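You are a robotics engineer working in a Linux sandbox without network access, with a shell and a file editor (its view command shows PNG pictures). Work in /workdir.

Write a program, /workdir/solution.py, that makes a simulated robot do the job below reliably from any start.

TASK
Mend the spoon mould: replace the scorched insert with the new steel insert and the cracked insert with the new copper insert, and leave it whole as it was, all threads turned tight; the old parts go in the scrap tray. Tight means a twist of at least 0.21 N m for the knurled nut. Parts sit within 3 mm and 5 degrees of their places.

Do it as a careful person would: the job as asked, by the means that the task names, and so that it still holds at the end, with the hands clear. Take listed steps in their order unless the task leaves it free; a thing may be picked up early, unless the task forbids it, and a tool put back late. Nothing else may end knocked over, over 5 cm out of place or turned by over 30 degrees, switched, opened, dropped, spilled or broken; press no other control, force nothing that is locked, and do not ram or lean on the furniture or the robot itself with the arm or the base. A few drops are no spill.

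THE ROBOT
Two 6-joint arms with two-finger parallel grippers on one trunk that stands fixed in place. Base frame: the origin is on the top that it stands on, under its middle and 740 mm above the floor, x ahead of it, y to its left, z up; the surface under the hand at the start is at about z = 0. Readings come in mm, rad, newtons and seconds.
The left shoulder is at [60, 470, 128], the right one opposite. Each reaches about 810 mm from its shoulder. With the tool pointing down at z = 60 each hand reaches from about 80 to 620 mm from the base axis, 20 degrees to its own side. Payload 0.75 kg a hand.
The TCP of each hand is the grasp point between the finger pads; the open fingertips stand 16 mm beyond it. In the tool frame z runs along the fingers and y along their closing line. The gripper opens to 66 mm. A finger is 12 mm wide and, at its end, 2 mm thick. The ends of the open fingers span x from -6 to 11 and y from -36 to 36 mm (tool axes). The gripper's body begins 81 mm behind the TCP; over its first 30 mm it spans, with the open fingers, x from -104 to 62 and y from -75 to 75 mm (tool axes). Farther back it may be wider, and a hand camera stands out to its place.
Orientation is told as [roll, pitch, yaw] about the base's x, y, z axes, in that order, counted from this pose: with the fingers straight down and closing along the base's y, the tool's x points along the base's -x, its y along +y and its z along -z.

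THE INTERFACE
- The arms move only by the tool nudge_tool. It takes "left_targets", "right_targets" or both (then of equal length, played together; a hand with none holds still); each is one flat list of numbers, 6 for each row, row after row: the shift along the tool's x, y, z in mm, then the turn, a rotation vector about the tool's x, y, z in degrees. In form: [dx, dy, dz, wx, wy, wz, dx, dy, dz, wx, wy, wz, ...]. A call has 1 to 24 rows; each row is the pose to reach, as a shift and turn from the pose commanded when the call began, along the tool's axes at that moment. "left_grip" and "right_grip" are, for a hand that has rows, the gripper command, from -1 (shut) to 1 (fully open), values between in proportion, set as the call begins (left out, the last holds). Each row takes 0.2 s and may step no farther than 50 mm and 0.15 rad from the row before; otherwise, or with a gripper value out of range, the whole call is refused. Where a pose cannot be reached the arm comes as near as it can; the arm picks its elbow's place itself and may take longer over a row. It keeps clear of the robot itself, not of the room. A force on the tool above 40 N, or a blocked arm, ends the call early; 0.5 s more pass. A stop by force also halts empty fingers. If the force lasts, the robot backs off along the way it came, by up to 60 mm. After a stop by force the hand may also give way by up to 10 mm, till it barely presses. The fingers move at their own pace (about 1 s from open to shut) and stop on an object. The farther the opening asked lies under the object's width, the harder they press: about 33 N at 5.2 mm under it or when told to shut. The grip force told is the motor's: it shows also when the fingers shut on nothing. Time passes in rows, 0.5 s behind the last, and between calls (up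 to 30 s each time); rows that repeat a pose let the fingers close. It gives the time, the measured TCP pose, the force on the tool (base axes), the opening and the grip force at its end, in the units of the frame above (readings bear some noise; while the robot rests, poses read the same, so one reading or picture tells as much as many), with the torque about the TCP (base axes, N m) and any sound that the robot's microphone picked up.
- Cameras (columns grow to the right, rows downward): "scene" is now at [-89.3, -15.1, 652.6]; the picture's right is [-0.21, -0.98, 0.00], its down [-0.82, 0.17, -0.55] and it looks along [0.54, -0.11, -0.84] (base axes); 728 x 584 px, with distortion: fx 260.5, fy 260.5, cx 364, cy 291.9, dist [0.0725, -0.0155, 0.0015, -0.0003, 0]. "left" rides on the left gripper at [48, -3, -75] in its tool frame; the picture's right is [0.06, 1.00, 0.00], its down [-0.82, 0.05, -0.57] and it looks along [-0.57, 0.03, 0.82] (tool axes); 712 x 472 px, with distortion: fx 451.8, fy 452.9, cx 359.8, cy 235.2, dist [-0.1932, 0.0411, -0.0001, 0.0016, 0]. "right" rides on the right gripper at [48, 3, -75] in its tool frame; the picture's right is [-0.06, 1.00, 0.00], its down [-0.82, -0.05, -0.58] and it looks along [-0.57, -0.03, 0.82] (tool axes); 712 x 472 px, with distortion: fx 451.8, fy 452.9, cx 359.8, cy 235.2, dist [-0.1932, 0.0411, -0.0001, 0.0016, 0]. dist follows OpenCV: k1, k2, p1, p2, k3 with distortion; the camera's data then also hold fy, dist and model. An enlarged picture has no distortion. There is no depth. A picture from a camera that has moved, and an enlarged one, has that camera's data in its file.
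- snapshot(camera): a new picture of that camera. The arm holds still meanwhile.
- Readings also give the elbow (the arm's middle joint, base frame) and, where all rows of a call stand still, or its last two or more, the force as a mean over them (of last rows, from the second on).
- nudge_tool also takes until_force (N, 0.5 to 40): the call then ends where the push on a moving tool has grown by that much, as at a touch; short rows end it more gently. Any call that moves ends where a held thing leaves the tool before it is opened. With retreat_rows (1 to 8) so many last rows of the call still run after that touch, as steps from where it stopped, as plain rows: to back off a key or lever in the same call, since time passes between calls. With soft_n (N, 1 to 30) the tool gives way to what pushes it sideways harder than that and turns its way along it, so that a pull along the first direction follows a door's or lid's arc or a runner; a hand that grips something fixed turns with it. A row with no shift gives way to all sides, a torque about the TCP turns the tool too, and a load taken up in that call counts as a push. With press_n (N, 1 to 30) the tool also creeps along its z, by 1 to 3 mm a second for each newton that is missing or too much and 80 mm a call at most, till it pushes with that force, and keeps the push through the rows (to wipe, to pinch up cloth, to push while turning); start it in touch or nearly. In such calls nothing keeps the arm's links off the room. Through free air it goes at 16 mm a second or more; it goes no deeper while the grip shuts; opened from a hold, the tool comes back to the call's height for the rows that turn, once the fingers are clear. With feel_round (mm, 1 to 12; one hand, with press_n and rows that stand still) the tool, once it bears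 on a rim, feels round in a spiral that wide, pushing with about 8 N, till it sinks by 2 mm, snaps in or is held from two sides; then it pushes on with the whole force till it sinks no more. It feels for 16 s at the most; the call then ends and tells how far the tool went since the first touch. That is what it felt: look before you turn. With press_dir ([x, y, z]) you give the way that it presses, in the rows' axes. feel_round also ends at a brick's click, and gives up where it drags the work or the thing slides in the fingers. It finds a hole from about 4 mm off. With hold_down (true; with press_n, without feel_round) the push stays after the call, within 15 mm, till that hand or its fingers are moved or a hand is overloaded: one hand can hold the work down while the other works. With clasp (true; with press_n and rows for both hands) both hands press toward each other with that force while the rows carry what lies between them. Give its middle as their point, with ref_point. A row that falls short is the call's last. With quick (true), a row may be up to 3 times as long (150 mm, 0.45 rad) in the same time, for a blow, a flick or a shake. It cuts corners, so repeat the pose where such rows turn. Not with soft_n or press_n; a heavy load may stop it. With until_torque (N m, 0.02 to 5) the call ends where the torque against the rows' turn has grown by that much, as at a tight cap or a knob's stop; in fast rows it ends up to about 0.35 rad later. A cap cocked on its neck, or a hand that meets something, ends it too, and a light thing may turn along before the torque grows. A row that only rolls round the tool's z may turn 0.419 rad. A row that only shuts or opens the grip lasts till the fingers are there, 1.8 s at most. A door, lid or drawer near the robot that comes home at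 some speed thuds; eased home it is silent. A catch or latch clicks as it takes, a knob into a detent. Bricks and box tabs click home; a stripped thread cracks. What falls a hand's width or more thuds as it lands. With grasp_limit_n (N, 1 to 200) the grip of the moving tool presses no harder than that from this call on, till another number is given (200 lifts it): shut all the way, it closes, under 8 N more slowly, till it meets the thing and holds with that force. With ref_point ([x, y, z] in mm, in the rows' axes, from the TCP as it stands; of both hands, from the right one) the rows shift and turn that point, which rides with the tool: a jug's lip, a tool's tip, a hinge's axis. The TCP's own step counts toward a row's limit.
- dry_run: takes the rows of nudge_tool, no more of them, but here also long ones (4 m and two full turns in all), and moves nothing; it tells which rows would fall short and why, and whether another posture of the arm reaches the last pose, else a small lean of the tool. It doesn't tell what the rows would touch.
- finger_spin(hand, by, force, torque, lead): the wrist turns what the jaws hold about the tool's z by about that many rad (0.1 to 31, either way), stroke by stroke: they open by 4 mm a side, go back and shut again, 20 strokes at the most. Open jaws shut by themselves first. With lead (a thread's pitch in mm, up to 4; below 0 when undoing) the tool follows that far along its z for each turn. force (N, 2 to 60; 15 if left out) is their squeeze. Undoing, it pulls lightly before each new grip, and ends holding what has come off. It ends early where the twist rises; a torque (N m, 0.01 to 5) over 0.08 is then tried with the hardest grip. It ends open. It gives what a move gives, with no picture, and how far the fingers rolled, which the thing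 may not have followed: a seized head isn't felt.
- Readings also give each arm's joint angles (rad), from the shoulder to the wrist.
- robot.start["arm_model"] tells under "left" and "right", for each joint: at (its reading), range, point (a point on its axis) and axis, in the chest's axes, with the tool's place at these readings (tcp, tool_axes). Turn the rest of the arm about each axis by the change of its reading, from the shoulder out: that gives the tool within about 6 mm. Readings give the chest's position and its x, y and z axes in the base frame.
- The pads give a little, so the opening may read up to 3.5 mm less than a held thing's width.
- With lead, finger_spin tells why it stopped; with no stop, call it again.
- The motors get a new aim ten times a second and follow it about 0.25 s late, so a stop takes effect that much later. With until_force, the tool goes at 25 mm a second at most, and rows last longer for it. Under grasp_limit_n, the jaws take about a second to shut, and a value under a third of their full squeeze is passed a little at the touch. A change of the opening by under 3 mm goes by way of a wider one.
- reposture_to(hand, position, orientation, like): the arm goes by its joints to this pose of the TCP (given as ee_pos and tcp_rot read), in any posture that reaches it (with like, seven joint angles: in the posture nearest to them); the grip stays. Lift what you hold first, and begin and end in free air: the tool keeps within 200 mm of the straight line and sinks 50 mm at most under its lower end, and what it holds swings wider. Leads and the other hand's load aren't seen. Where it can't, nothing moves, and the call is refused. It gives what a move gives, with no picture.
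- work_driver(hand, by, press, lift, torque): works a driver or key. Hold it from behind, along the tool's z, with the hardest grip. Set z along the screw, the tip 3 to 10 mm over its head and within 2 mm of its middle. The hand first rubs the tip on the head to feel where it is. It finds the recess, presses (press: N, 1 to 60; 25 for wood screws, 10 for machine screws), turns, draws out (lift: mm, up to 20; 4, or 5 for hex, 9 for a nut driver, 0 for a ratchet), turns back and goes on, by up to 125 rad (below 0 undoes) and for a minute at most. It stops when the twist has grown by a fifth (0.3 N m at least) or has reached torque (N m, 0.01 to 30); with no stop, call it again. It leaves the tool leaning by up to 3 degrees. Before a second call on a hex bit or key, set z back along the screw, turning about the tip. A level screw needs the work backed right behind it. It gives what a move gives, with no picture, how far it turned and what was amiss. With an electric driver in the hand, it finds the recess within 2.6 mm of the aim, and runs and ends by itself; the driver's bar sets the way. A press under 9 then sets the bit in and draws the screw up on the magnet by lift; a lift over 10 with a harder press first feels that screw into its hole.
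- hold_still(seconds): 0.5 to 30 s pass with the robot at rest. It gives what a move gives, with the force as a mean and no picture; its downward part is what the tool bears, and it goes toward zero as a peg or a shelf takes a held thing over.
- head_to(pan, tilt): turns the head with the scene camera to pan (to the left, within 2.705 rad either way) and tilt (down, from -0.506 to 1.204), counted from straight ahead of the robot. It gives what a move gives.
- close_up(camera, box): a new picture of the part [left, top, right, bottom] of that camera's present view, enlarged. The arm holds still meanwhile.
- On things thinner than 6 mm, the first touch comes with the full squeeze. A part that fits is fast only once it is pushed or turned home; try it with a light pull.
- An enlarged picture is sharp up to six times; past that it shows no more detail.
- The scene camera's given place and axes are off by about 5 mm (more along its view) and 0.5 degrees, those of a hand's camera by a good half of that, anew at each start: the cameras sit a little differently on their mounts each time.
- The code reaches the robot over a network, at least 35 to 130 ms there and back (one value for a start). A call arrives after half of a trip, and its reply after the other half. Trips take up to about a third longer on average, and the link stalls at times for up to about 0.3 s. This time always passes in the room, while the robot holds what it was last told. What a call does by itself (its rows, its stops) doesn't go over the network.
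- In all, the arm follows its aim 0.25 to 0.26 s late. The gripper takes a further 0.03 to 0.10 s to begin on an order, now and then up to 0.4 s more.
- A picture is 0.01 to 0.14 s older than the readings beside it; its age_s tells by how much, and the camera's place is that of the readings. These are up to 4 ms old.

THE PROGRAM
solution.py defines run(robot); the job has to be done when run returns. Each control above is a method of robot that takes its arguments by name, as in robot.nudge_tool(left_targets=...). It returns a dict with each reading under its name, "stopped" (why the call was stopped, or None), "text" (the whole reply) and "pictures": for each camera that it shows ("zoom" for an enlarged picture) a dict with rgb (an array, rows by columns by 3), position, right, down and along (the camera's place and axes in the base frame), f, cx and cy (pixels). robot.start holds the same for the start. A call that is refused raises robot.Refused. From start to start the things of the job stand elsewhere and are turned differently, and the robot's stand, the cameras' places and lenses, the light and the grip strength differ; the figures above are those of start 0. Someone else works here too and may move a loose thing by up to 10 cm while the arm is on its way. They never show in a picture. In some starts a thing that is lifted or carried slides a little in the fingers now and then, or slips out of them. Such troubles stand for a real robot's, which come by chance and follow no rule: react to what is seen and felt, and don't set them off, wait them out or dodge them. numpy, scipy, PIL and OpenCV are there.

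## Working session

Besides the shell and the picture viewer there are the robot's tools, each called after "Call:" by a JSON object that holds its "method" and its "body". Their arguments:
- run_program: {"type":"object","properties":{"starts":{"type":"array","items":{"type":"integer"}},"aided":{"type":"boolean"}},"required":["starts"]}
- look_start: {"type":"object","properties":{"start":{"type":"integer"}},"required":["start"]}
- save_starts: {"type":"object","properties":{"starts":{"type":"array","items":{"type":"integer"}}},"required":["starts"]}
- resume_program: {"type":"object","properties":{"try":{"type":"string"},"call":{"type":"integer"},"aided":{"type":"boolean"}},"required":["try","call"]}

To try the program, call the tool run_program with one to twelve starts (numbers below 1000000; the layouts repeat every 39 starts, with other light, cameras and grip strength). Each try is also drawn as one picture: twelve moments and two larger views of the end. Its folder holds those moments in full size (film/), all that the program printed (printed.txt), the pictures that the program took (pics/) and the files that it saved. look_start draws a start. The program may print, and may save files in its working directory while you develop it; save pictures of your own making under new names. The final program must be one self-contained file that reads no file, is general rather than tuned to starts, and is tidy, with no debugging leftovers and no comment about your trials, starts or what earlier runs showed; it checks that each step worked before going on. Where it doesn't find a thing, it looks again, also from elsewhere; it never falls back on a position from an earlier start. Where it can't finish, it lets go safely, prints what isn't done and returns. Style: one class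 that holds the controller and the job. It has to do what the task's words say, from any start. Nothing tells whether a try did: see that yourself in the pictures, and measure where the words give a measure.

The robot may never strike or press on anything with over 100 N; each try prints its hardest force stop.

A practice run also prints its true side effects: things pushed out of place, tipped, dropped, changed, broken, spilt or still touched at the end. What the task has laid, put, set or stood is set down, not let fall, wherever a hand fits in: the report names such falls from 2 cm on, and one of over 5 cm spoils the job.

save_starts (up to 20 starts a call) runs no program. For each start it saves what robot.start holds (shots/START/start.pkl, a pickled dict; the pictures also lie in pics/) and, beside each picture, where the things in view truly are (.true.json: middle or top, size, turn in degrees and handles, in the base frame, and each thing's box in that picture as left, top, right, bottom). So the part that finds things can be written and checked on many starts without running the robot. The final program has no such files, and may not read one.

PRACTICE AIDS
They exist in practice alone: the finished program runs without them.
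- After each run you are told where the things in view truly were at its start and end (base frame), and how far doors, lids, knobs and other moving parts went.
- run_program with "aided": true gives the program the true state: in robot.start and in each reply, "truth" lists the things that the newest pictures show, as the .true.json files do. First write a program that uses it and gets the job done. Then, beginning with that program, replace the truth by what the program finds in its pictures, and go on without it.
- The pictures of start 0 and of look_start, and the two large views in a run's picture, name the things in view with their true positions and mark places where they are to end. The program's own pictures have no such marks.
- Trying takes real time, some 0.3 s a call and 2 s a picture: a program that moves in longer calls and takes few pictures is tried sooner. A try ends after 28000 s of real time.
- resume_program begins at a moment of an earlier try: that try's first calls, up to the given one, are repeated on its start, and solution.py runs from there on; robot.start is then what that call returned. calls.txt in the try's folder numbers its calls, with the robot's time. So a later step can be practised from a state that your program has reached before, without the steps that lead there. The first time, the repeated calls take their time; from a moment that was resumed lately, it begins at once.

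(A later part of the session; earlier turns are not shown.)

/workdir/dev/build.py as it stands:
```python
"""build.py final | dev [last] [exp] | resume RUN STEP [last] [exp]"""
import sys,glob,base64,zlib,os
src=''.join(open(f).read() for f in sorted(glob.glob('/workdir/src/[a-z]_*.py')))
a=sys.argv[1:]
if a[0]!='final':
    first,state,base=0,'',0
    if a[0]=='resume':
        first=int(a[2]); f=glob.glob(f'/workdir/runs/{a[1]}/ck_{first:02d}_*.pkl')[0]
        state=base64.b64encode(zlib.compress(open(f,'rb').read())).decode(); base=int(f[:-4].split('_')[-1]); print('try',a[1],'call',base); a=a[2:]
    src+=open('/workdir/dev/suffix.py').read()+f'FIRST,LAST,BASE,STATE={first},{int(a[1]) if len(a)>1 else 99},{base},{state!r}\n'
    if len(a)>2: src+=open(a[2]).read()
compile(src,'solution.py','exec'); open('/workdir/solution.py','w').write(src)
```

View /workdir/dev/m.png

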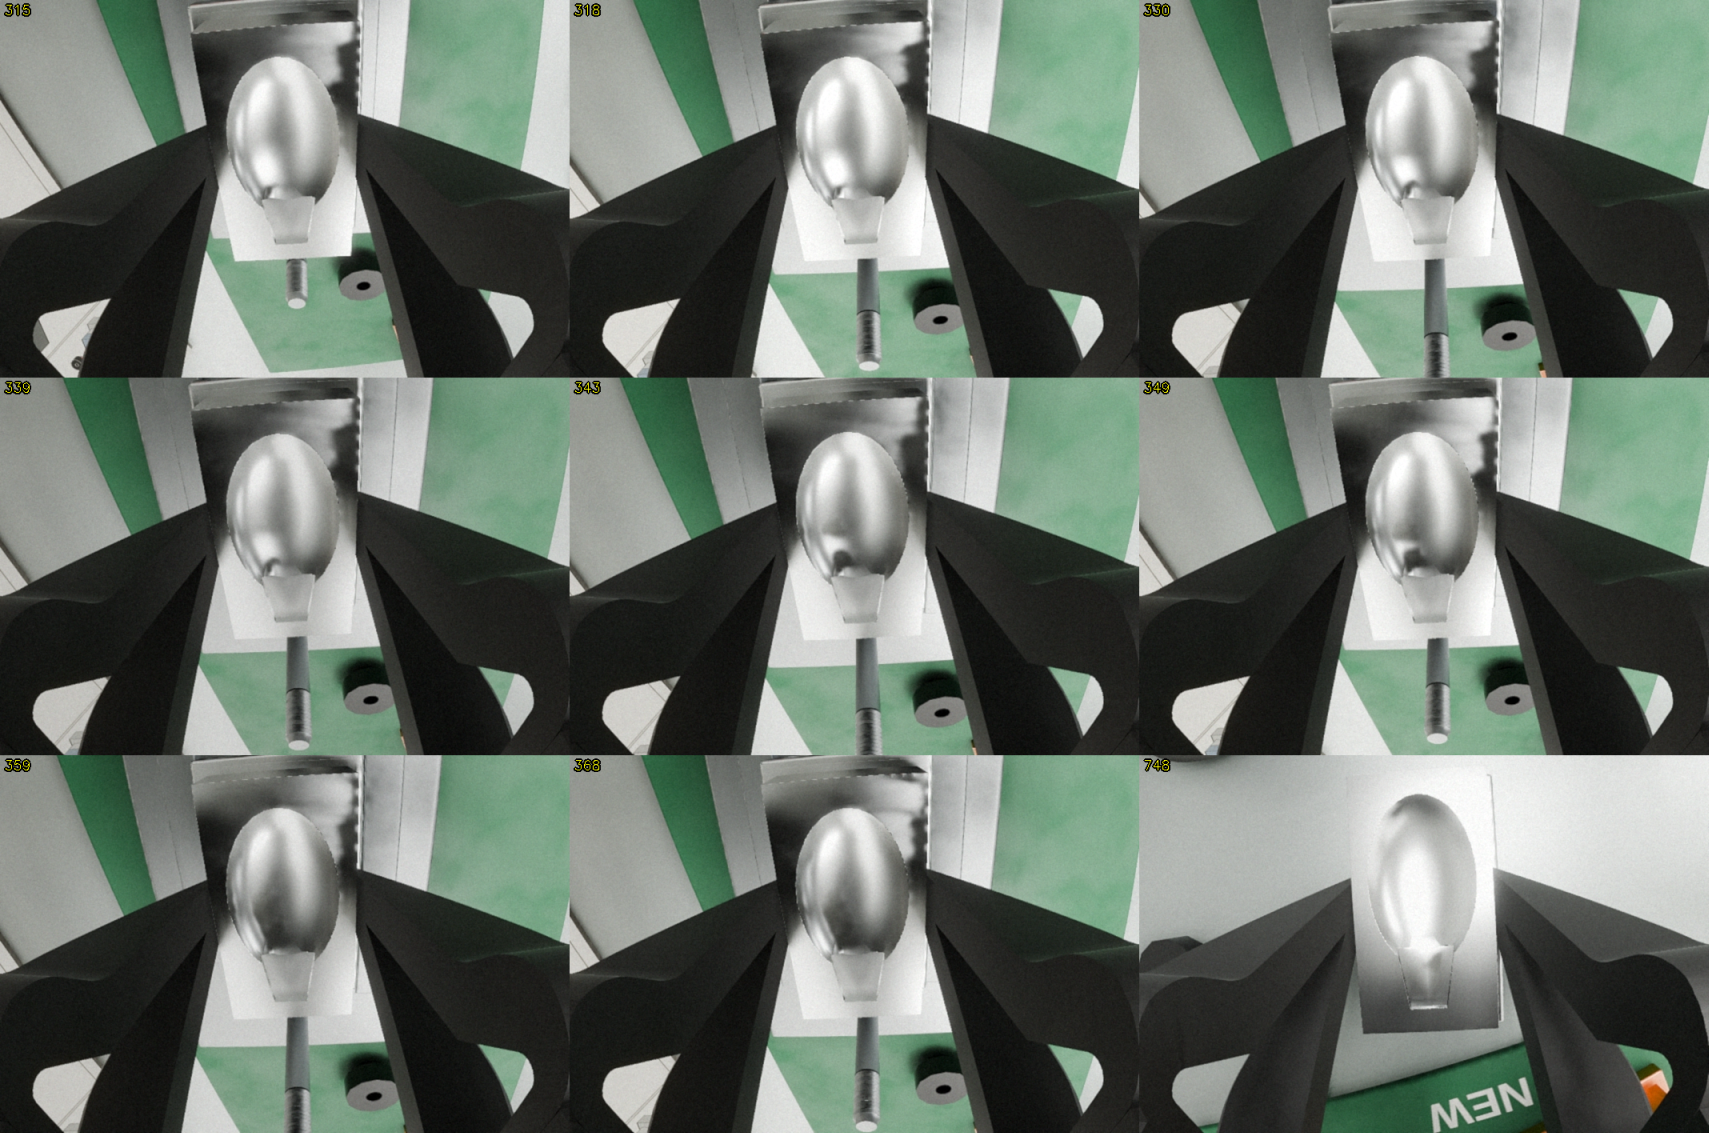

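```bash
cd /workdir; cp solution.py dev/final_034.py; python dev/build.py dev 9
```

```text
(no output)
```

Call:
{"method": "run_program", "body": {"starts": [30], "aided": true}}

```text
start 30: the program ran to its end; ended at 696 s after 602 calls; force stops 0; side effects: none; picture: runs/035_start30/film.png
truly, at the start (base frame, mm): mould bolster middle [305.0, -188.0, 45.0], turned -96.0 degrees; steel insert middle [199.0, -66.0, 17.0], turned -81.0 degrees; copper insert middle [236.0, 85.0, 17.0], turned -78.0 degrees; retainer frame middle [305.0, -188.0, 43.0], turned -96.0 degrees; sprue plate middle [305.0, -188.0, 63.0], turned -96.0 degrees; knurled nut middle [316.0, -87.0, 75.0], turned -96.0 degrees; knurled nut middle [295.0, -290.0, 75.0], turned -96.0 degrees; mould scrap top [299.0, -417.0, 10.0], turned -88.0 degrees; scrap tray middle [299.0, -417.0, 21.0], turned -88.0 degrees; red spoon case middle [367.0, 350.0, 10.0], turned 178.0 degrees; yellow spoon case middle [488.0, 310.0, 10.0], turned -174.0 degrees; green spoon case middle [627.0, 410.0, 10.0], turned 172.0 degrees; blue t-shirt middle [331.0, -701.0, 22.0], its own corners (two of the hem, then the upper outer ends) [[490.0, -810.0, 40.0], [221.0, -801.0, 34.0], [174.0, -678.0, 20.0], [469.0, -655.0, 36.0]], the middle of its top edge [296.0, -576.0, 44.0], 23% lying open; service board middle [291.0, -182.0, 3.0], turned -88.0 degrees; laundry basket middle [335.0, -700.0, 25.0], turned -90.0 degrees; mould leaflet middle [553.0, -112.0, 133.0], turned -83.0 degrees
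truly, at the end (base frame, mm): mould bolster middle [305.0, -188.0, 45.0], turned -96.0 degrees; steel insert middle [310.0, -145.0, 39.0], turned -95.0 degrees; copper insert middle [236.0, 85.0, 17.0], turned -78.0 degrees; retainer frame middle [129.0, -223.0, 8.0], turned -89.0 degrees; sprue plate middle [19.0, -206.0, 13.0], turned -90.0 degrees; knurled nut middle [288.0, -12.0, 15.0], turned 115.0 degrees; knurled nut middle [127.0, -43.0, 9.0], turned -175.0 degrees; scorched insert middle [267.0, -418.0, 21.0], turned -87.0 degrees; cracked insert middle [301.0, -231.0, 39.0], turned -96.0 degrees; mould scrap top [300.0, -417.0, 10.0], turned -88.0 degrees; service board middle [291.0, -182.0, 3.0], turned -88.0 degrees; mould leaflet middle [553.0, -112.0, 133.0], turned -83.0 degrees; red spoon case middle [367.0, 350.0, 10.0], turned 178.0 degrees; scrap tray middle [300.0, -417.0, 21.0], turned -88.0 degrees; yellow spoon case middle [488.0, 310.0, 10.0], turned -174.0 degrees; green spoon case middle [627.0, 410.0, 10.0], turned 172.0 degrees
While fitting the steel insert: the steel insert does not sit right.
The mould is mended.
calls 602 clock 696.3 real 1071
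```

```bash
cd /workdir; cp dev/final_034.py solution.py; awk '/===== 8 /,0' runs/035_start30/log.txt | grep -v "recognise\|travel\|lift" | sed 's/sag \[.*//; s/  */ /g' | cut -c1-170 | head -130
```

```text
 262 405 p51 ===== 8 fitting the steel insert real 616
 262 405 p51 TAKE steel insert right proper tilt 1 [-3. 0. 27.] [ 180. 0. 0.]
 264 410 p52 observe steel insert 0.48 [-110.3 -118.2 0.8] [-0.9 -0.1 15. ] TRUE [-110.3 -118.2 0. ] yaw 15 tilt 0
 266 412 p53 observe steel insert 0.62 [-111.3 -117.5 0.3] [-0.5 -0.2 15.1] TRUE [-110.3 -118.2 0. ] yaw 15 tilt 0
 267 413 p53 settle 1 [ 0.6 -0. -5.4] -> [-0.9 -1.1 -1. ] [-0.2 0.1 0.2] 
 272 419 p53 settle 4 [ 0.8 -0.2 0.6] -> [ 0.4 -0.2 1. ] [-0. -0.2 -0.1] 
 280 425 p53 feel True plan [ 5.1 10.2 15.3] got [ 3.2 7.6 12.8] F [-13 -12 -13]
 281 425 p54 grip ['0.65'] [-0.6 -0.1 -1.1] [ 0.5 -0.2 0.4] w 33.7 at [-109.9 -118.5 16.5] [ 0.2 -0.4 14.8] TRUE [-109.2 -119.1 16. ] yaw 15 tilt 0
 283 429 p55 grip ['0.75'] [-0.6 -0. -1.1] [ 0.5 -0.1 0.3] w 33.7 at [-43. -1.1 57.4] [ 0.3 0.5 -0.2] TRUE [-42.1 -1.4 56. ] yaw 0 tilt 1
 283 429 p55 sight right ['0.75', '0.70'] fix [-0.1 -0.6 -0.1] [ 0.3 -0.1 0.1] held [-42.5 -1. 57.3] [ 0.4 0.8 -0. ] TRUE [-42.1 -1.4 56. ] yaw 0 tilt 1
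 285 431 p55 settle 1 [-0.6 0.6 -3. ] -> [-0.1 0.8 0.5] [-0. 0.1 0.2] 
 286 431 p56 grip ['0.65'] [-0.6 -0. -1.2] [ 0.5 0. 0.3] w 33.7 at [-43.5 1. 35.5] [ 0.6 0.8 -0.2] TRUE [-43.3 0.5 34. ] yaw 0 tilt 1
 286 431 p56 sight right ['0.65', '0.71'] fix [-0.3 -1.1 -0.2] [ 0.2 0. -0.2] held [-42.5 0.8 35.2] [ 0.5 1. -0.4] TRUE [-43.3 0.5 34. ] yaw 0 tilt 1
 288 434 p56 settle 2 [ 0.1 1.8 -0.3] -> [-0.1 -0. 0.1] [-0.3 0.1 -0. ] 
 292 437 p56 feel False plan [ -6. -9. -12. -15.] got [-5.6 -5.6 -8. -9.8] F [ 2 3 1 5]
 293 437 p57 grip ['0.44', '0.62'] [ 0.9 -0. -1.6] [ 0.3 -6.1 0.1] w 33.8 at [-44.1 0.1 25.5] [-0.4 5.9 0.1] TRUE [-44.3 0.4 22. ] yaw 0 tilt 6
 298 441 p57 feel True plan [ 4.8 9.6] got [ 6.9 10.8] F [-6 -6]
 302 445 p57 settle 3 [-0.7 -1.5 -3. ] -> [ 0.8 0. -0.5] [-0.1 -0.2 -0. ] 
 303 445 p58 grip ['0.62'] [ 0.9 -0.1 -1.6] [ 0.2 -6.3 0.1] w 33.7 at [-44.4 -0.1 36.4] [ 0.2 1.1 0. ] TRUE [-45.3 0.3 36. ] yaw 0 tilt 1
 303 445 p58 sight right ['0.62', '0.71'] fix [-0.1 -0.4 0.4] [ 0.3 -0.1 0.1] held [-44.1 -0.1 36.8] [ 0.3 1.4 0.1] TRUE [-45.3 0.3 36. ] yaw 0 tilt 1
 306 448 p58 settle 3 [ 0.7 0.2 -1.9] -> [ 0.1 0.2 0.6] [-0.3 0. 0. ] 
 309 451 p58 feel False plan [ -6. -9. -12.] got [-4.5 -4.6 -7.1] F [-3 5 3]
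 310 451 p59 grip ['0.56'] [ 1.4 -0.1 -1.6] [ 0.1 -9.4 0.1] w 33.8 at [-43.1 0.1 27.4] [-0.2 3.2 0. ] TRUE [-43.3 0.5 25. ] yaw 0 tilt 3
 314 454 p59 feel True plan [ 4.6 9.1] got [ 5.2 9.5] F [-6 -5]
 319 459 p59 settle 4 [-0.6 -0.7 -3.5] -> [-0.3 0.2 -0.2] [ 0. -0. 0.] 
 320 459 p60 grip ['0.57'] [ 1.7 -0.1 -1.6] [ 0.1 -10.1 -0. ] w 33.7 at [-44.2 1. 36.1] [ 0.4 1.5 0. ] TRUE [-45.4 1.3 35. ] yaw 0 tilt 1
 320 459 p60 sight right ['0.57', '0.73'] fix [-0.2 -1.8 0.2] [ 0.9 -0.3 -0.1] held [-42.8 1.1 36.3] [ 0.6 2.4 -0.1] TRUE [-45.4 1.3 35. ] yaw 0 tilt 1
 322 461 p60 settle 2 [-0.2 2.1 -1.5] -> [ 0.2 -0.2 0.4] [-0.2 0.4 -0.2] 
 325 464 p60 feel False plan [ -6. -9. -12.] got [-4.4 -4.4 -6. ] F [ 1 5 4]
 326 464 p61 grip ['0.63'] [ 1.9 -0.1 -1.7] [ 0.2 -12. -0. ] w 33.7 at [-43.9 0.7 28.7] [ 0.3 2.1 0.3] TRUE [-46.3 0.2 28. ] yaw 0 tilt 1
 330 467 p61 feel True plan [ 3.5 7. ] got [ 4. 6.9] F [-7 -6]
 332 469 p61 settle 1 [-0. -1.6 -2.7] -> [ 0.2 0.7 0.6] [ 0.2 -0.3 0.1] 
 333 469 p62 grip ['0.63'] [ 2.1 -0.1 -1.9] [ 0. -12.2 -0. ] w 33.7 at [-43.2 0.8 35.6] [-0. 0.9 -0.1] TRUE [-46.4 1.2 35. ] yaw 0 tilt 1
 333 469 p62 sight right ['0.63', '0.76'] fix [ 0.3 0. 0.1] [ 0.1 0.1 0.1] held [-43.3 1. 35.7] [-0.2 1. 0. ] TRUE [-46.4 1.2 35. ] yaw 0 tilt 1
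 334 470 p62 settle 1 [-0.1 0.7 -0.8] -> [ 0.2 0.2 -1.2] [ 0.1 0.2 -0. ] 
 338 473 p62 feel False plan [ -6. -9. -12. -15.] got [-6. -6. -8.3 -9.3] F [-1 4 1 6]
 339 473 p63 grip ['0.65'] [ 3.1 -0.1 -2.6] [ -0.5 -14.9 0.4] w 33.7 at [-42.2 0.4 27.9] [-0.5 2.2 -0.3] TRUE [-45.3 0.3 24. ] yaw 0 tilt 4
 343 477 p63 feel True plan [ 3.6 7.3] got [ 3.6 6.5] F [-6 -6]
 345 479 p63 settle 1 [-2. -0.1 -2.7] -> [ 0.2 0.1 3.1] [ 0.3 -0.2 0. ] 
 346 479 p64 grip ['0.64'] [ 3.4 -0.1 -2.6] [ -0.5 -16.1 0.1] w 33.7 at [-45. 0.3 32.9] [ 0.2 1.6 0.3] TRUE [-47.4 1.1 30. ] yaw 1 tilt 2
 346 479 p64 sight right ['0.64', '0.70'] fix [-0. 0.2 0.3] [-0.2 -0.2 0. ] held [-45.1 0.4 33.2] [ 0.4 1.5 0.3] TRUE [-47.4 1.1 30. ] yaw 1 tilt 2
 350 483 p64 settle 4 [ 0.2 0.1 1.7] -> [-0.1 0.2 -0.1] [ 0.3 -0.1 0.1] 
 353 486 p64 feel False plan [ -6. -9. -12.] got [-5.3 -5.4 -5.6] F [-1 3 5]
 354 486 p65 grip ['0.69'] [ 3.6 -0.1 -2.2] [ -0.3 -17.8 -0.2] w 33.7 at [-44.2 -0.1 29.2] [ 0. 1.5 0.4] TRUE [-46.3 0.2 28. ] yaw 0 tilt 1
 358 489 p65 feel True plan [ 4.2 8.4] got [ 5.4 10.1] F [-6 -6]
 360 491 p65 settle 1 [-0.3 -0. -3.5] -> [-0.2 0.5 -1.2] [-0.1 -0. -0.1] 
 361 491 p66 grip ['0.71'] [ 3.8 -0.2 -1.9] [ -0.1 -19.5 -0.3] w 33.7 at [-43.8 0.6 36.9] [ 0.5 2.7 0.2] TRUE [-46.3 0.2 35. ] yaw 0 tilt 2
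 361 491 p66 sight right ['0.71', '0.72'] fix [-0.1 0.3 0.2] [ 0.1 -0. -0.1] held [-44.1 0.4 37.1] [ 0.5 2.7 0.1] TRUE [-46.3 0.2 35. ] yaw 0 tilt 2
 365 495 p66 settle 4 [-0.2 0.2 -2.4] -> [ 0.2 -0.2 0.7] [-0.1 -0.1 0.1] 
 368 498 p66 feel False plan [ -6. -9. -12.] got [-4.3 -4.3 -5.6] F [ 0 4 4]
 369 498 p67 grip ['0.76'] [ 4.3 -0.2 -2.1] [ -0.2 -21. -0.3] w 33.7 at [-42.6 -0.3 29. ] [-0.1 1.7 0.2] TRUE [-44.3 0.4 28. ] yaw 0 tilt 1
 373 501 p67 feel True plan [ 3. 6.1] got [ 3.3 6.3] F [-6 -6]
 374 502 p67 settle 0 [ 0.5 0.2 -1.6] -> [ 0.5 0.2 -1.6] [ 0. 0.1 0. ] 
 375 502 p68 grip ['0.78'] [ 4.4 -0.2 -2.1] [ -0.3 -21.3 -0.4] w 33.7 at [-44.4 1.1 37.6] [ 0.4 1.2 0. ] TRUE [-46.4 1.2 37. ] yaw 0 tilt 1
 375 502 p68 sight right ['0.78', '0.68'] fix [ 0.2 0.8 0.1] [-0.4 -0. -0.1] held [-45. 1.3 37.8] [ 0.4 0.7 -0.1] TRUE [-46.4 1.2 37. ] yaw 0 tilt 1
 381 508 p68 settle 6 [ 0.2 -0.6 -2.8] -> [-0.5 0.3 -0.2] [ 0.1 -0.1 -0. ] 
 384 511 p68 feel False plan [ -6. -9. -12.] got [-5.4 -5.8 -5.9] F [-1 3 8]
 385 511 p69 grip ['0.80'] [ 4.6 -0.2 -2.2] [ -0.4 -21.6 -0.2] w 33.7 at [-43.8 1.8 29.6] [-0.1 0.2 0. ] TRUE [-45.5 2.3 29. ] yaw 0 tilt 0
 389 514 p69 feel True plan [ 3.2 6.3] got [ 3.1 5.9] F [-12 -12]
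 391 516 p69 settle 1 [ 0.6 -0.4 -3.3] -> [ 0.3 0.3 1.3] [ 0.2 -0.1 -0. ] 
 392 516 p70 grip ['0.76'] [ 4.6 -0.2 -2.3] [ -0.5 -21.5 -0.2] w 33.7 at [-44.5 -0.6 34.7] [ 0.2 0.6 -0. ] TRUE [-46.2 -0.8 33. ] yaw 0 tilt 1
 392 516 p70 sight right ['0.76', '0.71'] fix [ 0.2 0.7 -0.4] [-0.2 0.1 0. ] held [-45.2 -0.6 34.4] [ 0.1 0.4 0. ] TRUE [-46.2 -0.8 33. ] yaw 0 tilt 1
 399 523 p70 settle 7 [-0. -0.6 0.6] -> [-0.3 -0.3 -0.2] [-0.1 -0.2 0.1] 
 402 526 p70 feel False plan [ -6. -9. -12.] got [-6.1 -6.2 -6.6] F [-2 4 6]
 403 526 p71 grip ['0.77'] [ 4.7 -0.2 -2.5] [ -0.7 -21.6 0.1] w 33.7 at [-43.8 -0.7 28.9] [-0.4 0. -0. ] TRUE [-45.3 0.3 27. ] yaw 0 tilt 1
 407 529 p71 feel True plan [ 3. 6.] got [ 3.2 7.1] F [-12 -12]
 410 532 p71 settle 2 [-0.3 -1.4 -3.8] -> [ 0.1 -0.1 -1.6] [-0.2 -0.1 0. ] 
 411 532 p72 grip ['0.78'] [ 4.7 -0.2 -2.5] [ -0.8 -21.7 0. ] w 33.7 at [-43.5 0.9 37.5] [ 0.2 1.2 0. ] TRUE [-44.4 1.4 35. ] yaw 0 tilt 3
 411 532 p72 sight right ['0.78', '0.72'] fix [-0.2 -0.2 0. ] [ 0.1 0. -0. ] held [-43.3 0.7 37.5] [ 0.2 1.3 0. ] TRUE [-44.4 1.4 35. ] yaw 0 tilt 3
 412 533 p72 settle 1 [ 0.2 -0. -2.6] -> [ 0.4 0.1 -0.3] [-0.4 -0.2 0. ] 
 416 536 p72 feel True plan [ -6. -9. -12. -15.] got [ -5.2 -8.3 -11.9 -12.3] F [ 0 0 -1 5]
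 417 536 p73 grip ['0.76'] [ 4.7 -0.2 -2.5] [ -0.8 -21.6 0. ] w 33.7 at [-40.8 -0.7 23.1] [-0.6 -0.5 -0.2] TRUE [-42.2 -0.4 22. ] yaw 0 tilt 1
 418 538 p73 feel False plan [-6.4] got [-0.4] F [ 16]
 419 538 p74 grip ['0.71'] [ 4.5 -0.2 -2.5] [ -0.8 -21.1 0.2] w 33.7 at [-40.9 -0.7 22.7] [-0.4 -1. -0.3] TRUE [-42.2 -0.4 22. ] yaw 0 tilt 0
 424 544 p75 sight right ['0.60'] fix [ 0.9 0.7 -0.1] [-0.8 0.5 -0. ]
 424 544 p75 observe steel insert 0.55 [-41.4 -0.3 28.4] [-1.6 1.7 0.1] TRUE [-42.2 -0.4 22. ] yaw 0 tilt 0
 424 544 p75 PRINT While fitting the steel insert: the steel insert does not sit right.
 424 544 p75 RECOVER ['While fitting the steel insert: the steel insert does not sit right.']
 433 552 p80 find_mould ['0.66', '0.66', '0.24', '0.34'] [-0.8 -0.8 0. ] [ 0. 0. -0.2]
 440 552 p87 TAKE steel insert right proper tilt 2 [-3. 0. 27.] [ 180. 0. 0.]
 442 561 p88 sight right ['0.66'] fix [-1.1 1.1 -0.3] [-0.2 -0.4 -0.3]
 442 561 p88 observe steel insert 0.56 [-41.4 -0.3 28.5] [-1.8 1.6 0. ] TRUE [-42.2 -0.4 22. ] yaw 0 tilt 0
 444 564 p89 sight right ['0.62'] fix [ 0.4 -0.4 0.1] [ 0.2 0.6 0.2]
 444 564 p89 observe steel insert 0.55 [-41.3 -0.3 28.4] [-1.5 1.4 0.1] TRUE [-42.2 -0.4 22. ] yaw 0 tilt 0
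 446 566 p89 settle 2 [-0.8 0.8 -3.8] -> [ 0.6 0.7 1.7] [ 0.6 -0.4 -0.3] 
 451 572 p89 settle 4 [ 1.1 -0. 0.2] -> [ 0.5 0. 0.3] [ 0.2 -0. -0.1] 
 458 578 p89 feel True plan [ 5.6 11.1 16.7] got [ 5. 10.3 16.2] F [-13 -12 -12]
 459 578 p90 grip ['0.30', '0.67'] [-1.2 -0.1 5.3] [ 0.1 0.9 0.3] w 33.7 at [-41.8 0.1 40.8] [ 0.4 -1. 0. ] TRUE [-43.2 -0.5 39. ] yaw 0 tilt 2
 461 579 p91 grip ['0.73'] [-1.2 -0.1 5.3] [ 0.2 0.8 0.3] w 33.7 at [-42.9 0.2 50.4] [ 0.2 0.1 -0.1] TRUE [-43.3 0.5 49. ] yaw 0 tilt 1
 461 579 p91 sight right ['0.73', '0.68'] fix [-0.7 -0.1 -0. ] [ 0.2 -0.5 0.1] held [-42.9 -0.2 50.4] [ 0.7 0.4 -0. ] TRUE [-43.3 0.5 49. ] yaw 0 tilt 1
 463 581 p91 settle 1 [-0.8 -0.4 -8. ] -> [-0.4 0.5 -0.8] [-0.3 -0.2 -0. ] 
 464 581 p92 grip ['0.66'] [-1.2 -0.1 5.3] [ 0.2 0.8 0.3] w 33.7 at [-44. 1.1 36.8] [ 0.2 1.1 0. ] TRUE [-44.4 1.4 35. ] yaw 0 tilt 1
 464 581 p92 sight right ['0.66', '0.73'] fix [-0.1 -0.6 0. ] [ 0.1 -0.1 0. ] held [-43.5 1.1 36.8] [ 0.2 1.2 0. ] TRUE [-44.4 1.4 35. ] yaw 0 tilt 1
 468 586 p92 settle 4 [-0.4 0.9 -1.8] -> [ 0. 0.2 -0.1] [ 0. 0.1 -0. ] 
 472 589 p92 feel False plan [ -6. -9. -12. -15.] got [-4.3 -5.7 -8.4 -9.1] F [-2 1 0 5]
 473 589 p93 grip ['0.48', '0.64'] [-0.3 -0.2 4.8] [-0.4 -4.7 0.1] w 33.7 at [-44.2 -0.1 26.6] [-0.7 5.4 0.1] TRUE [-44.3 0.4 23. ] yaw 0 tilt 5
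 478 593 p93 feel True plan [ 4.9 9.8] got [ 9.5 14.4] F [-4 -6]
 482 597 p93 settle 3 [-0. -0.4 -3.2] -> [ 0.2 0.2 0.1] [-0.1 0.1 0.2] 
 483 597 p94 grip ['0.63'] [-0.3 -0.2 4.7] [-0.6 -5.2 0.1] w 33.7 at [-44.4 0.6 35.8] [ 0.4 1.5 -0.2] TRUE [-45.4 1.3 34. ] yaw 0 tilt 2
 483 597 p94 sight right ['0.63', '0.70'] fix [ 0. -0.4 0.2] [ 0.3 -0.1 0. ] held [-44.2 0.7 36. ] [ 0.5 1.8 -0.2] TRUE [-45.4 1.3 34. ] yaw 0 tilt 2
 497 611 p94 settle 14 [ 0. 0.5 -1.1] -> [ 0.7 0.7 -0.1] [-0.8 0.1 -0.1] 
 501 614 p94 feel False plan [ -6. -9. -12. -15.] got [-5.4 -5.5 -9.2 -9.5] F [-1 5 2 5]
 502 614 p95 grip ['0.53', '0.58'] [ 0.4 -0.3 3.7] [-0.4 -9.4 -0.4] w 33.7 at [-43.3 -0.3 26.7] [-0.1 4.6 0.6] TRUE [-44.2 -0.6 22. ] yaw 0 tilt 6
 506 618 p95 feel True plan [ 4. 8.] got [ 2.3 5.9] F [-6 -6]
 507 619 p95 settle 0 [ 0.8 0.4 -0.4] -> [ 0.8 0.4 -0.4] [-0.1 0.1 -0.1] 
 508 619 p96 grip ['0.56'] [ 0.4 -0.2 4.4] [ -0.8 -11. -0. ] w 33.7 at [-44.5 -0.2 35.5] [ 0.2 2.6 -0.2] TRUE [-45.3 0.3 34. ] yaw 0 tilt 2
 508 619 p96 sight right ['0.56', '0.71'] fix [-0.1 -2.5 0.5] [ 1.2 -0. 0.2] held [-42.7 -0.1 36. ] [ 0.1 3.8 -0. ] TRUE [-45.3 0.3 34. ] yaw 0 tilt 2
 510 621 p96 settle 2 [ 0.9 3.1 -1.2] -> [ 0.4 -0.2 0.6] [-0.1 -0.1 -0.1] 
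 514 624 p96 feel False plan [ -6. -9. -12. -15.] got [-4.4 -7.3 -8. -9. ] F [ 2 0 5 6]
 515 624 p97 grip ['0.57'] [ 1.4 0.1 3.5] [ -0.8 -12.4 0.2] w 33.7 at [-41.8 -0.1 26.6] [-0.5 1.1 -0. ] TRUE [-46.4 1.2 22. ] yaw 0 tilt 6
 519 628 p97 feel True plan [ 5.1 10.3] got [ 6.9 11.4] F [-11 -13]
 524 632 p97 settle 4 [-0.5 -0.4 -3.7] -> [-0.5 -0.6 -0.6] [-0.3 0. -0. ] 
 525 632 p98 grip ['0.63'] [ 1.3 -0.1 2.8] [ -1.6 -14.4 0.8] w 33.7 at [-46.1 1.4 37.2] [-0.2 3.1 -0.5] TRUE [-49.5 1.8 31. ] yaw 0 tilt 6
 525 632 p98 sight right ['0.63', '0.70'] fix [ 0.2 0.8 -0. ] [-0.2 -0.1 -0.2] held [-46.8 1.5 37.2] [-0.1 2.9 -0.6] TRUE [-49.5 1.8 31. ] yaw 0 tilt 6
 531 639 p98 settle 6 [-1. -1.7 -2.4] -> [ 0.2 -0.2 -1.2] [-0.4 0.3 0. ] 
 535 642 p98 feel False plan [ -6. -9. -12. -15.] got [-5.1 -7.5 -7.5 -9.3] F [-4 -1 6 4]
 536 642 p99 grip ['0.71'] [ 1.8 -0.2 2.8] [ -1.6 -17.5 0.7] w 33.8 at [-43.3 -0.6 27. ] [-0.2 3. 0.1] TRUE [-46.3 0.2 22. ] yaw 1 tilt 6
 540 645 p99 feel True plan [ 5. 9.9] got [ 6.6 10.5] F [-6 -6]
 542 647 p99 settle 1 [ 0.2 -0.2 -4. ] -> [-0.2 -0.4 -2.2] [-0.5 0.2 -0.1] 
 543 647 p100 grip ['0.73'] [ 2.1 -0.2 2.8] [ -1.7 -18.5 0.5] w 33.7 at [-45.9 0.7 38.1] [ 0.4 2.4 0.3] TRUE [-49.4 0.8 34. ] yaw 1 tilt 4
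 543 647 p100 sight right ['0.73', '0.66'] fix [ 0.1 0.6 0.2] [-0.1 -0.3 -0. ] held [-46.5 0.9 38.3] [ 0.7 2.3 0.3] TRUE [-49.4 0.8 34. ] yaw 1 tilt 4
 544 649 p100 settle 1 [-0.3 -0.8 -3.5] -> [ 0.2 0.3 0.3] [ 0. -0.2 -0.1] 
 548 652 p100 feel False plan [ -6. -9. -12. -15.] got [-5.5 -5.6 -7.1 -8.2] F [-1 3 6 7]
 549 652 p101 grip ['0.74'] [ 2.4 -0.3 2.9] [ -1.9 -21.9 0.8] w 33.7 at [-44. -0.3 26.5] [-0.5 2.9 -0. ] TRUE [-46.3 0.2 22. ] yaw 1 tilt 6
 553 655 p101 feel True plan [ 4.9 9.8] got [ 4.7 8.7] F [-6 -6]
 555 657 p101 settle 1 [-0.5 0.3 -3.6] -> [ 0.1 0.5 -0.7] [-0.1 0.4 0.2] 
 556 657 p102 grip ['0.75'] [ 2.8 -0.3 2.9] [ -1.7 -23. 0.4] w 33.7 at [-43.5 0.4 36.7] [ 0.8 2.2 0.2] TRUE [-45.3 0.3 33. ] yaw 1 tilt 4
 556 657 p102 sight right ['0.75', '0.71'] fix [-0. 0.8 0.4] [-0.5 -0.1 -0.2] held [-44. 0.3 37.1] [ 1. 1.6 0. ] TRUE [-45.3 0.3 33. ] yaw 1 tilt 4
 562 664 p102 settle 6 [ 0.1 -0.1 -2.3] -> [ 0.2 0.1 -0.2] [-0.4 0.5 -0.2] 
 566 667 p102 feel False plan [ -6. -9. -12. -15.] got [-6.3 -6.6 -7.7 -8.7] F [-1 4 5 7]
```

```bash
cd /workdir && cmp solution.py dev/final_034.py && echo same && python dev/lint.py; wc -l solution.py; ls; ls dev | head -80
```

```text
same
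unused top []
unused methods ['__init__']
unknown self set()
unused fields []
2066 lines ['print(', 'print(', 'print(', 'print(', 'print(', 'print(', 'print(', 'print(', 'print(', 'print(']
2066 solution.py
dev
m.png
pics
runs
shots
solution.py
src
start0
base.py
build.py
cases.py
ck.py
collect.py
cols.pkl
drop.py
e24.py
ex.py
final_034.py
fing.py
g0.png
g1.png
g2.png
g3.png
geo.py
geo2.py
id1.py
id2.py
id3.py
id4.py
id5.py
ident.pkl
jl.py
kin.py
lay.py
leaf.png
lib.py
lint.py
m.png
m1.png
mk.sh
mont.py
o0.png
o1.png
o2.png
o4.png
o6.png
obs.py
ov.png
p0.png
p1.png
p1.py
p10.py
p11.py
p12.py
p13.py
p2.py
p3.py
p4.py
p5.py
p6.py
p7.py
p8.py
p9.py
pecks.py
right.py
show.py
slides.py
spy.py
src_023
src_025
src_029
src_030
src_031
src_032
src_033
src_034
stair.py
stats.py
sub.py
suffix.py
t1.py
t10.py
t11.py
t12.py
t13.py
t14.py
t15.py
t16.py
```

```bash
cd /workdir && grep -n "def \|^class " solution.py | head -200
```

```text
19:def pose(position=(0, 0, 0), rotation=IDENTITY[:3, :3]):
25:def shift(x=0, y=0, z=0):
29:def turn(axis, degrees):
33:def inverse(place):
37:def moved(place, points):
41:def twists(vectors):
49:def rotation_vector(place):
53:def difference(goal, place):
58:def yaw_of(place):
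62:def tilt_of(place):
66:def level(place, z):
73:def polyline(corners, z, closed=True):
78:def rectangle(length, width, x=0):
82:def circle(radius, x=0, sides=24):
87:def prism(corners, low, high):
92:def model(lines, boxes=(), posts=()):
106:def bolster_model():
115:def insert_model():
123:def bar_lines():
129:def frame_model():
137:def plate_model():
144:def nut_model():
151:def tray_model():
161:def fingers_model():
177:def hides(shape, points, eye):
199:def visible_edges(pieces, eye, screens=()):
222:def make_view(picture):
233:def project(view, points):
244:def pixels_of(view, points):
248:def on_plane(view, pixels, z):
255:def mask_fingers(view, mount, opening):
267:def find_edges(view, known=False):
304:def colour_mask(view, colour):
315:def pixel_index(view, points):
321:def colour_share(view, colour, shape, place):
331:def direction_index(vectors):
336:def thin_out(view, points, steps, count, margin):
346:def match(view, motions, points, steps):
366:def fit(view, pieces, pivot, spread, screens=(), tries=2000):
376:    def motions(guesses):
379:    def edges(guess, count, margin):
386:    def agreement(pairs, width):
391:    def improve(guesses, points, steps, widths):
422:def refine(view, shape, place, pivot, spreads, screens=(), tries=2000):
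434:def evidence(view, points, steps):
443:def score_of(result):
447:def merit_of(result):
451:def without(view, things):
464:def edge_plane(view, z, colour, cell, border, barred=()):
489:def slide(plane, points, steps, corner, extent):
498:def peak_of(scores):
502:def sweep(view, shape, top, floor, colour, count):
529:def sweep_tumbled(view, shape, height, stances, colour, barred, count):
582:def make_arm(side, start):
602:def forward(arm, angles):
614:def solve(arm, goal, angles):
625:def wrist_roll(arm, hands):
632:def posture(arm, goal):
641:def leaned(arm, goal):
657:def distance_from(arm, places):
661:def best_step(slopes, miss):
673:def hand_at(arm, angles):
677:def in_reach(arm, hand):
682:def can_reach(arm, hand):
691:def off_mast(hand):
697:def plan(arm, goals, pace):
716:def as_rows(start, aims):
726:def shoulder_step(arm, angles, rise):
731:def poised(arm, hand, height):
750:def opening_for(width):
754:def make_part(name, shape, colour, seat=None):
770:def footprint(part):
777:def middle_of(part):
781:def hand_outline(opening):
790:def obstacle(place, half, top, radius=0, bottom=-np.inf):
796:def outline_of(part):
800:def blocks_of(part, place):
808:def gap(points, block):
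815:def distance_to(place, blocks):
819:def placed(places, points):
823:def clearance(places, points, blocks):
833:def hand_room(arm, hands, part, blocks):
841:def free_spots(part, holds, blocks, board):
859:def effort(spots, place):
865:def best_pair(part, spots, room, place):
881:def robot_obstacles(arms):
887:def leaflet_obstacles(board):
894:def out_of_bounds(board):
899:def require(condition, trouble):
906:def solids_of(shape, place):
919:def air(points, blocks):
928:def stances_of(part):
936:def along_sight(shape, place, eye, rises, blocks):
944:def resting_poses(shape, place, eye, blocks):
952:def grounded(shape, place, eye, blocks):
959:def tipping(down):
964:def at_rest(part, blocks):
975:def pinches(part):
994:def hand_skin(width):
1008:def hand_air(hands, width, blocks):
1014:def way_in(hands, width, blocks):
1020:def righting(part, grips, width, most_lean=85):
1048:class MouldMender:
1051:    def __init__(self, robot):
1073:    def reading(self, arm):
1077:    def joint_angles(self, arm):
1082:    def hand(self, arm):
1085:    def held_at(self, arm):
1088:    def opening(self, arm):
1091:    def push(self, arm):
1095:    def correct(self, arm, hand):
1106:    def send(self, arm, aims, opening=None, **options):
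1119:    def start_afresh(self, arm):
1123:    def anchor(self, arm):
1132:    def drive(self, arm, path, free, opening=None):
1160:    def glide(self, arm, goal, pace=12, free=True):
1163:    def feel(self, arm, path, lag=5, push=12):
1177:    def lift(self, arm, height):
1195:    def relax(self, arm):
1200:    def settle(self, arm, goal, tolerance=0.55, lever=40):
1216:    def travel(self, arm, goal, opening=None):
1234:    def rest(self, *arms):
1243:    def calibrate(self, arm):
1258:    def glance(self, arm):
1264:    def scan(self, centre, reach):
1277:    def pieces(self, but=None):
1282:    def loose(self, but=None):
1287:    def things(self, but):
1292:    def screens(self, part):
1295:    def held_pieces(self, arm):
1298:    def place_mould(self, place):
1305:    def place_part(self, part, place):
1311:    def scan_mould(self):
1314:    def match_mould(self, view, pivot, spread, screens=(), tries=2000):
1320:    def sight(self, arm):
1339:    def sight_from_head(self, arm):
1350:    def holds(self, arm):
1353:    def check_grip(self, arm, view):
1363:    def observe(self, arm, part, near):
1382:    def survey(self):
1410:    def views(self, near=None):
1421:    def find_mould(self):
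1449:    def recognise(self, view, part, guess):
1475:    def guesses(self, view, part):
1489:    def search(self, part):
1513:    def locate(self, part):
1516:    def review(self):
1526:    def identify_inserts(self):
1547:    def fixtures(self):
1552:    def solids(self, but):
1558:    def obstacles(self, but=None, reserved=True):
1567:    def best_spot(self, part, holds, blocks, near, attraction=1):
1574:    def reserve_relay(self, part):
1584:    def clear(self, reserved, but=None):
1590:    def make_room(self):
1607:    def proper_grasp(self, part):
1629:    def makeshift_grasp(self, part):
1647:    def approach(self, arm, part, grip, opening):
1659:    def grasp(self, arm, part, width, opening=0):
1667:    def entry_height(self, part):
1670:    def raise_held(self, arm, height):
1678:    def take(self, part, arm, grip, width=None):
1699:    def drag(self, part):
1723:    def move_neighbour(self, part):
1735:    def pick(self, part):
1754:    def fetch(self, part):
1769:    def release(self, arm):
1778:    def set_down(self, arm, spot):
1793:    def parking_terms(self, arm, in_passing):
1809:    def parking_pose(self, arm, in_passing):
1819:    def park(self, arm, in_passing=False):
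1827:    def height_over_seat(self, part, place):
1832:    def lower(self, arm, path):
1838:    def enter(self, arm, part, aside):
1856:    def seat(self, part):
1880:    def check_seat(self, arm, part, height=0):
1889:    def roll(self, arm, end, rise=0, **options):
1902:    def regrip(self, arm, nut, end, squeeze=4):
1910:    def stroke(self, arm, nut, sense, **options):
1919:    def screw(self, arm, nut, strokes):
1923:    def unscrew(self, arm, nut):
1930:    def leave_nut(self, arm, nut):
1938:    def run_down(self, nut):
1951:    def tighten(self, nut, twist=TIGHT):
1969:    def take_off(self, part):
1974:    def scrap(self, part):
1986:    def inspect(self):
1995:    def steps(self):
2011:    def get_clear(self, arm):
2026:    def recover(self):
2035:    def give_up(self):
2044:    def attempt(self, name, step, *arguments):
2056:    def mend(self):
2065:def run(robot):
```

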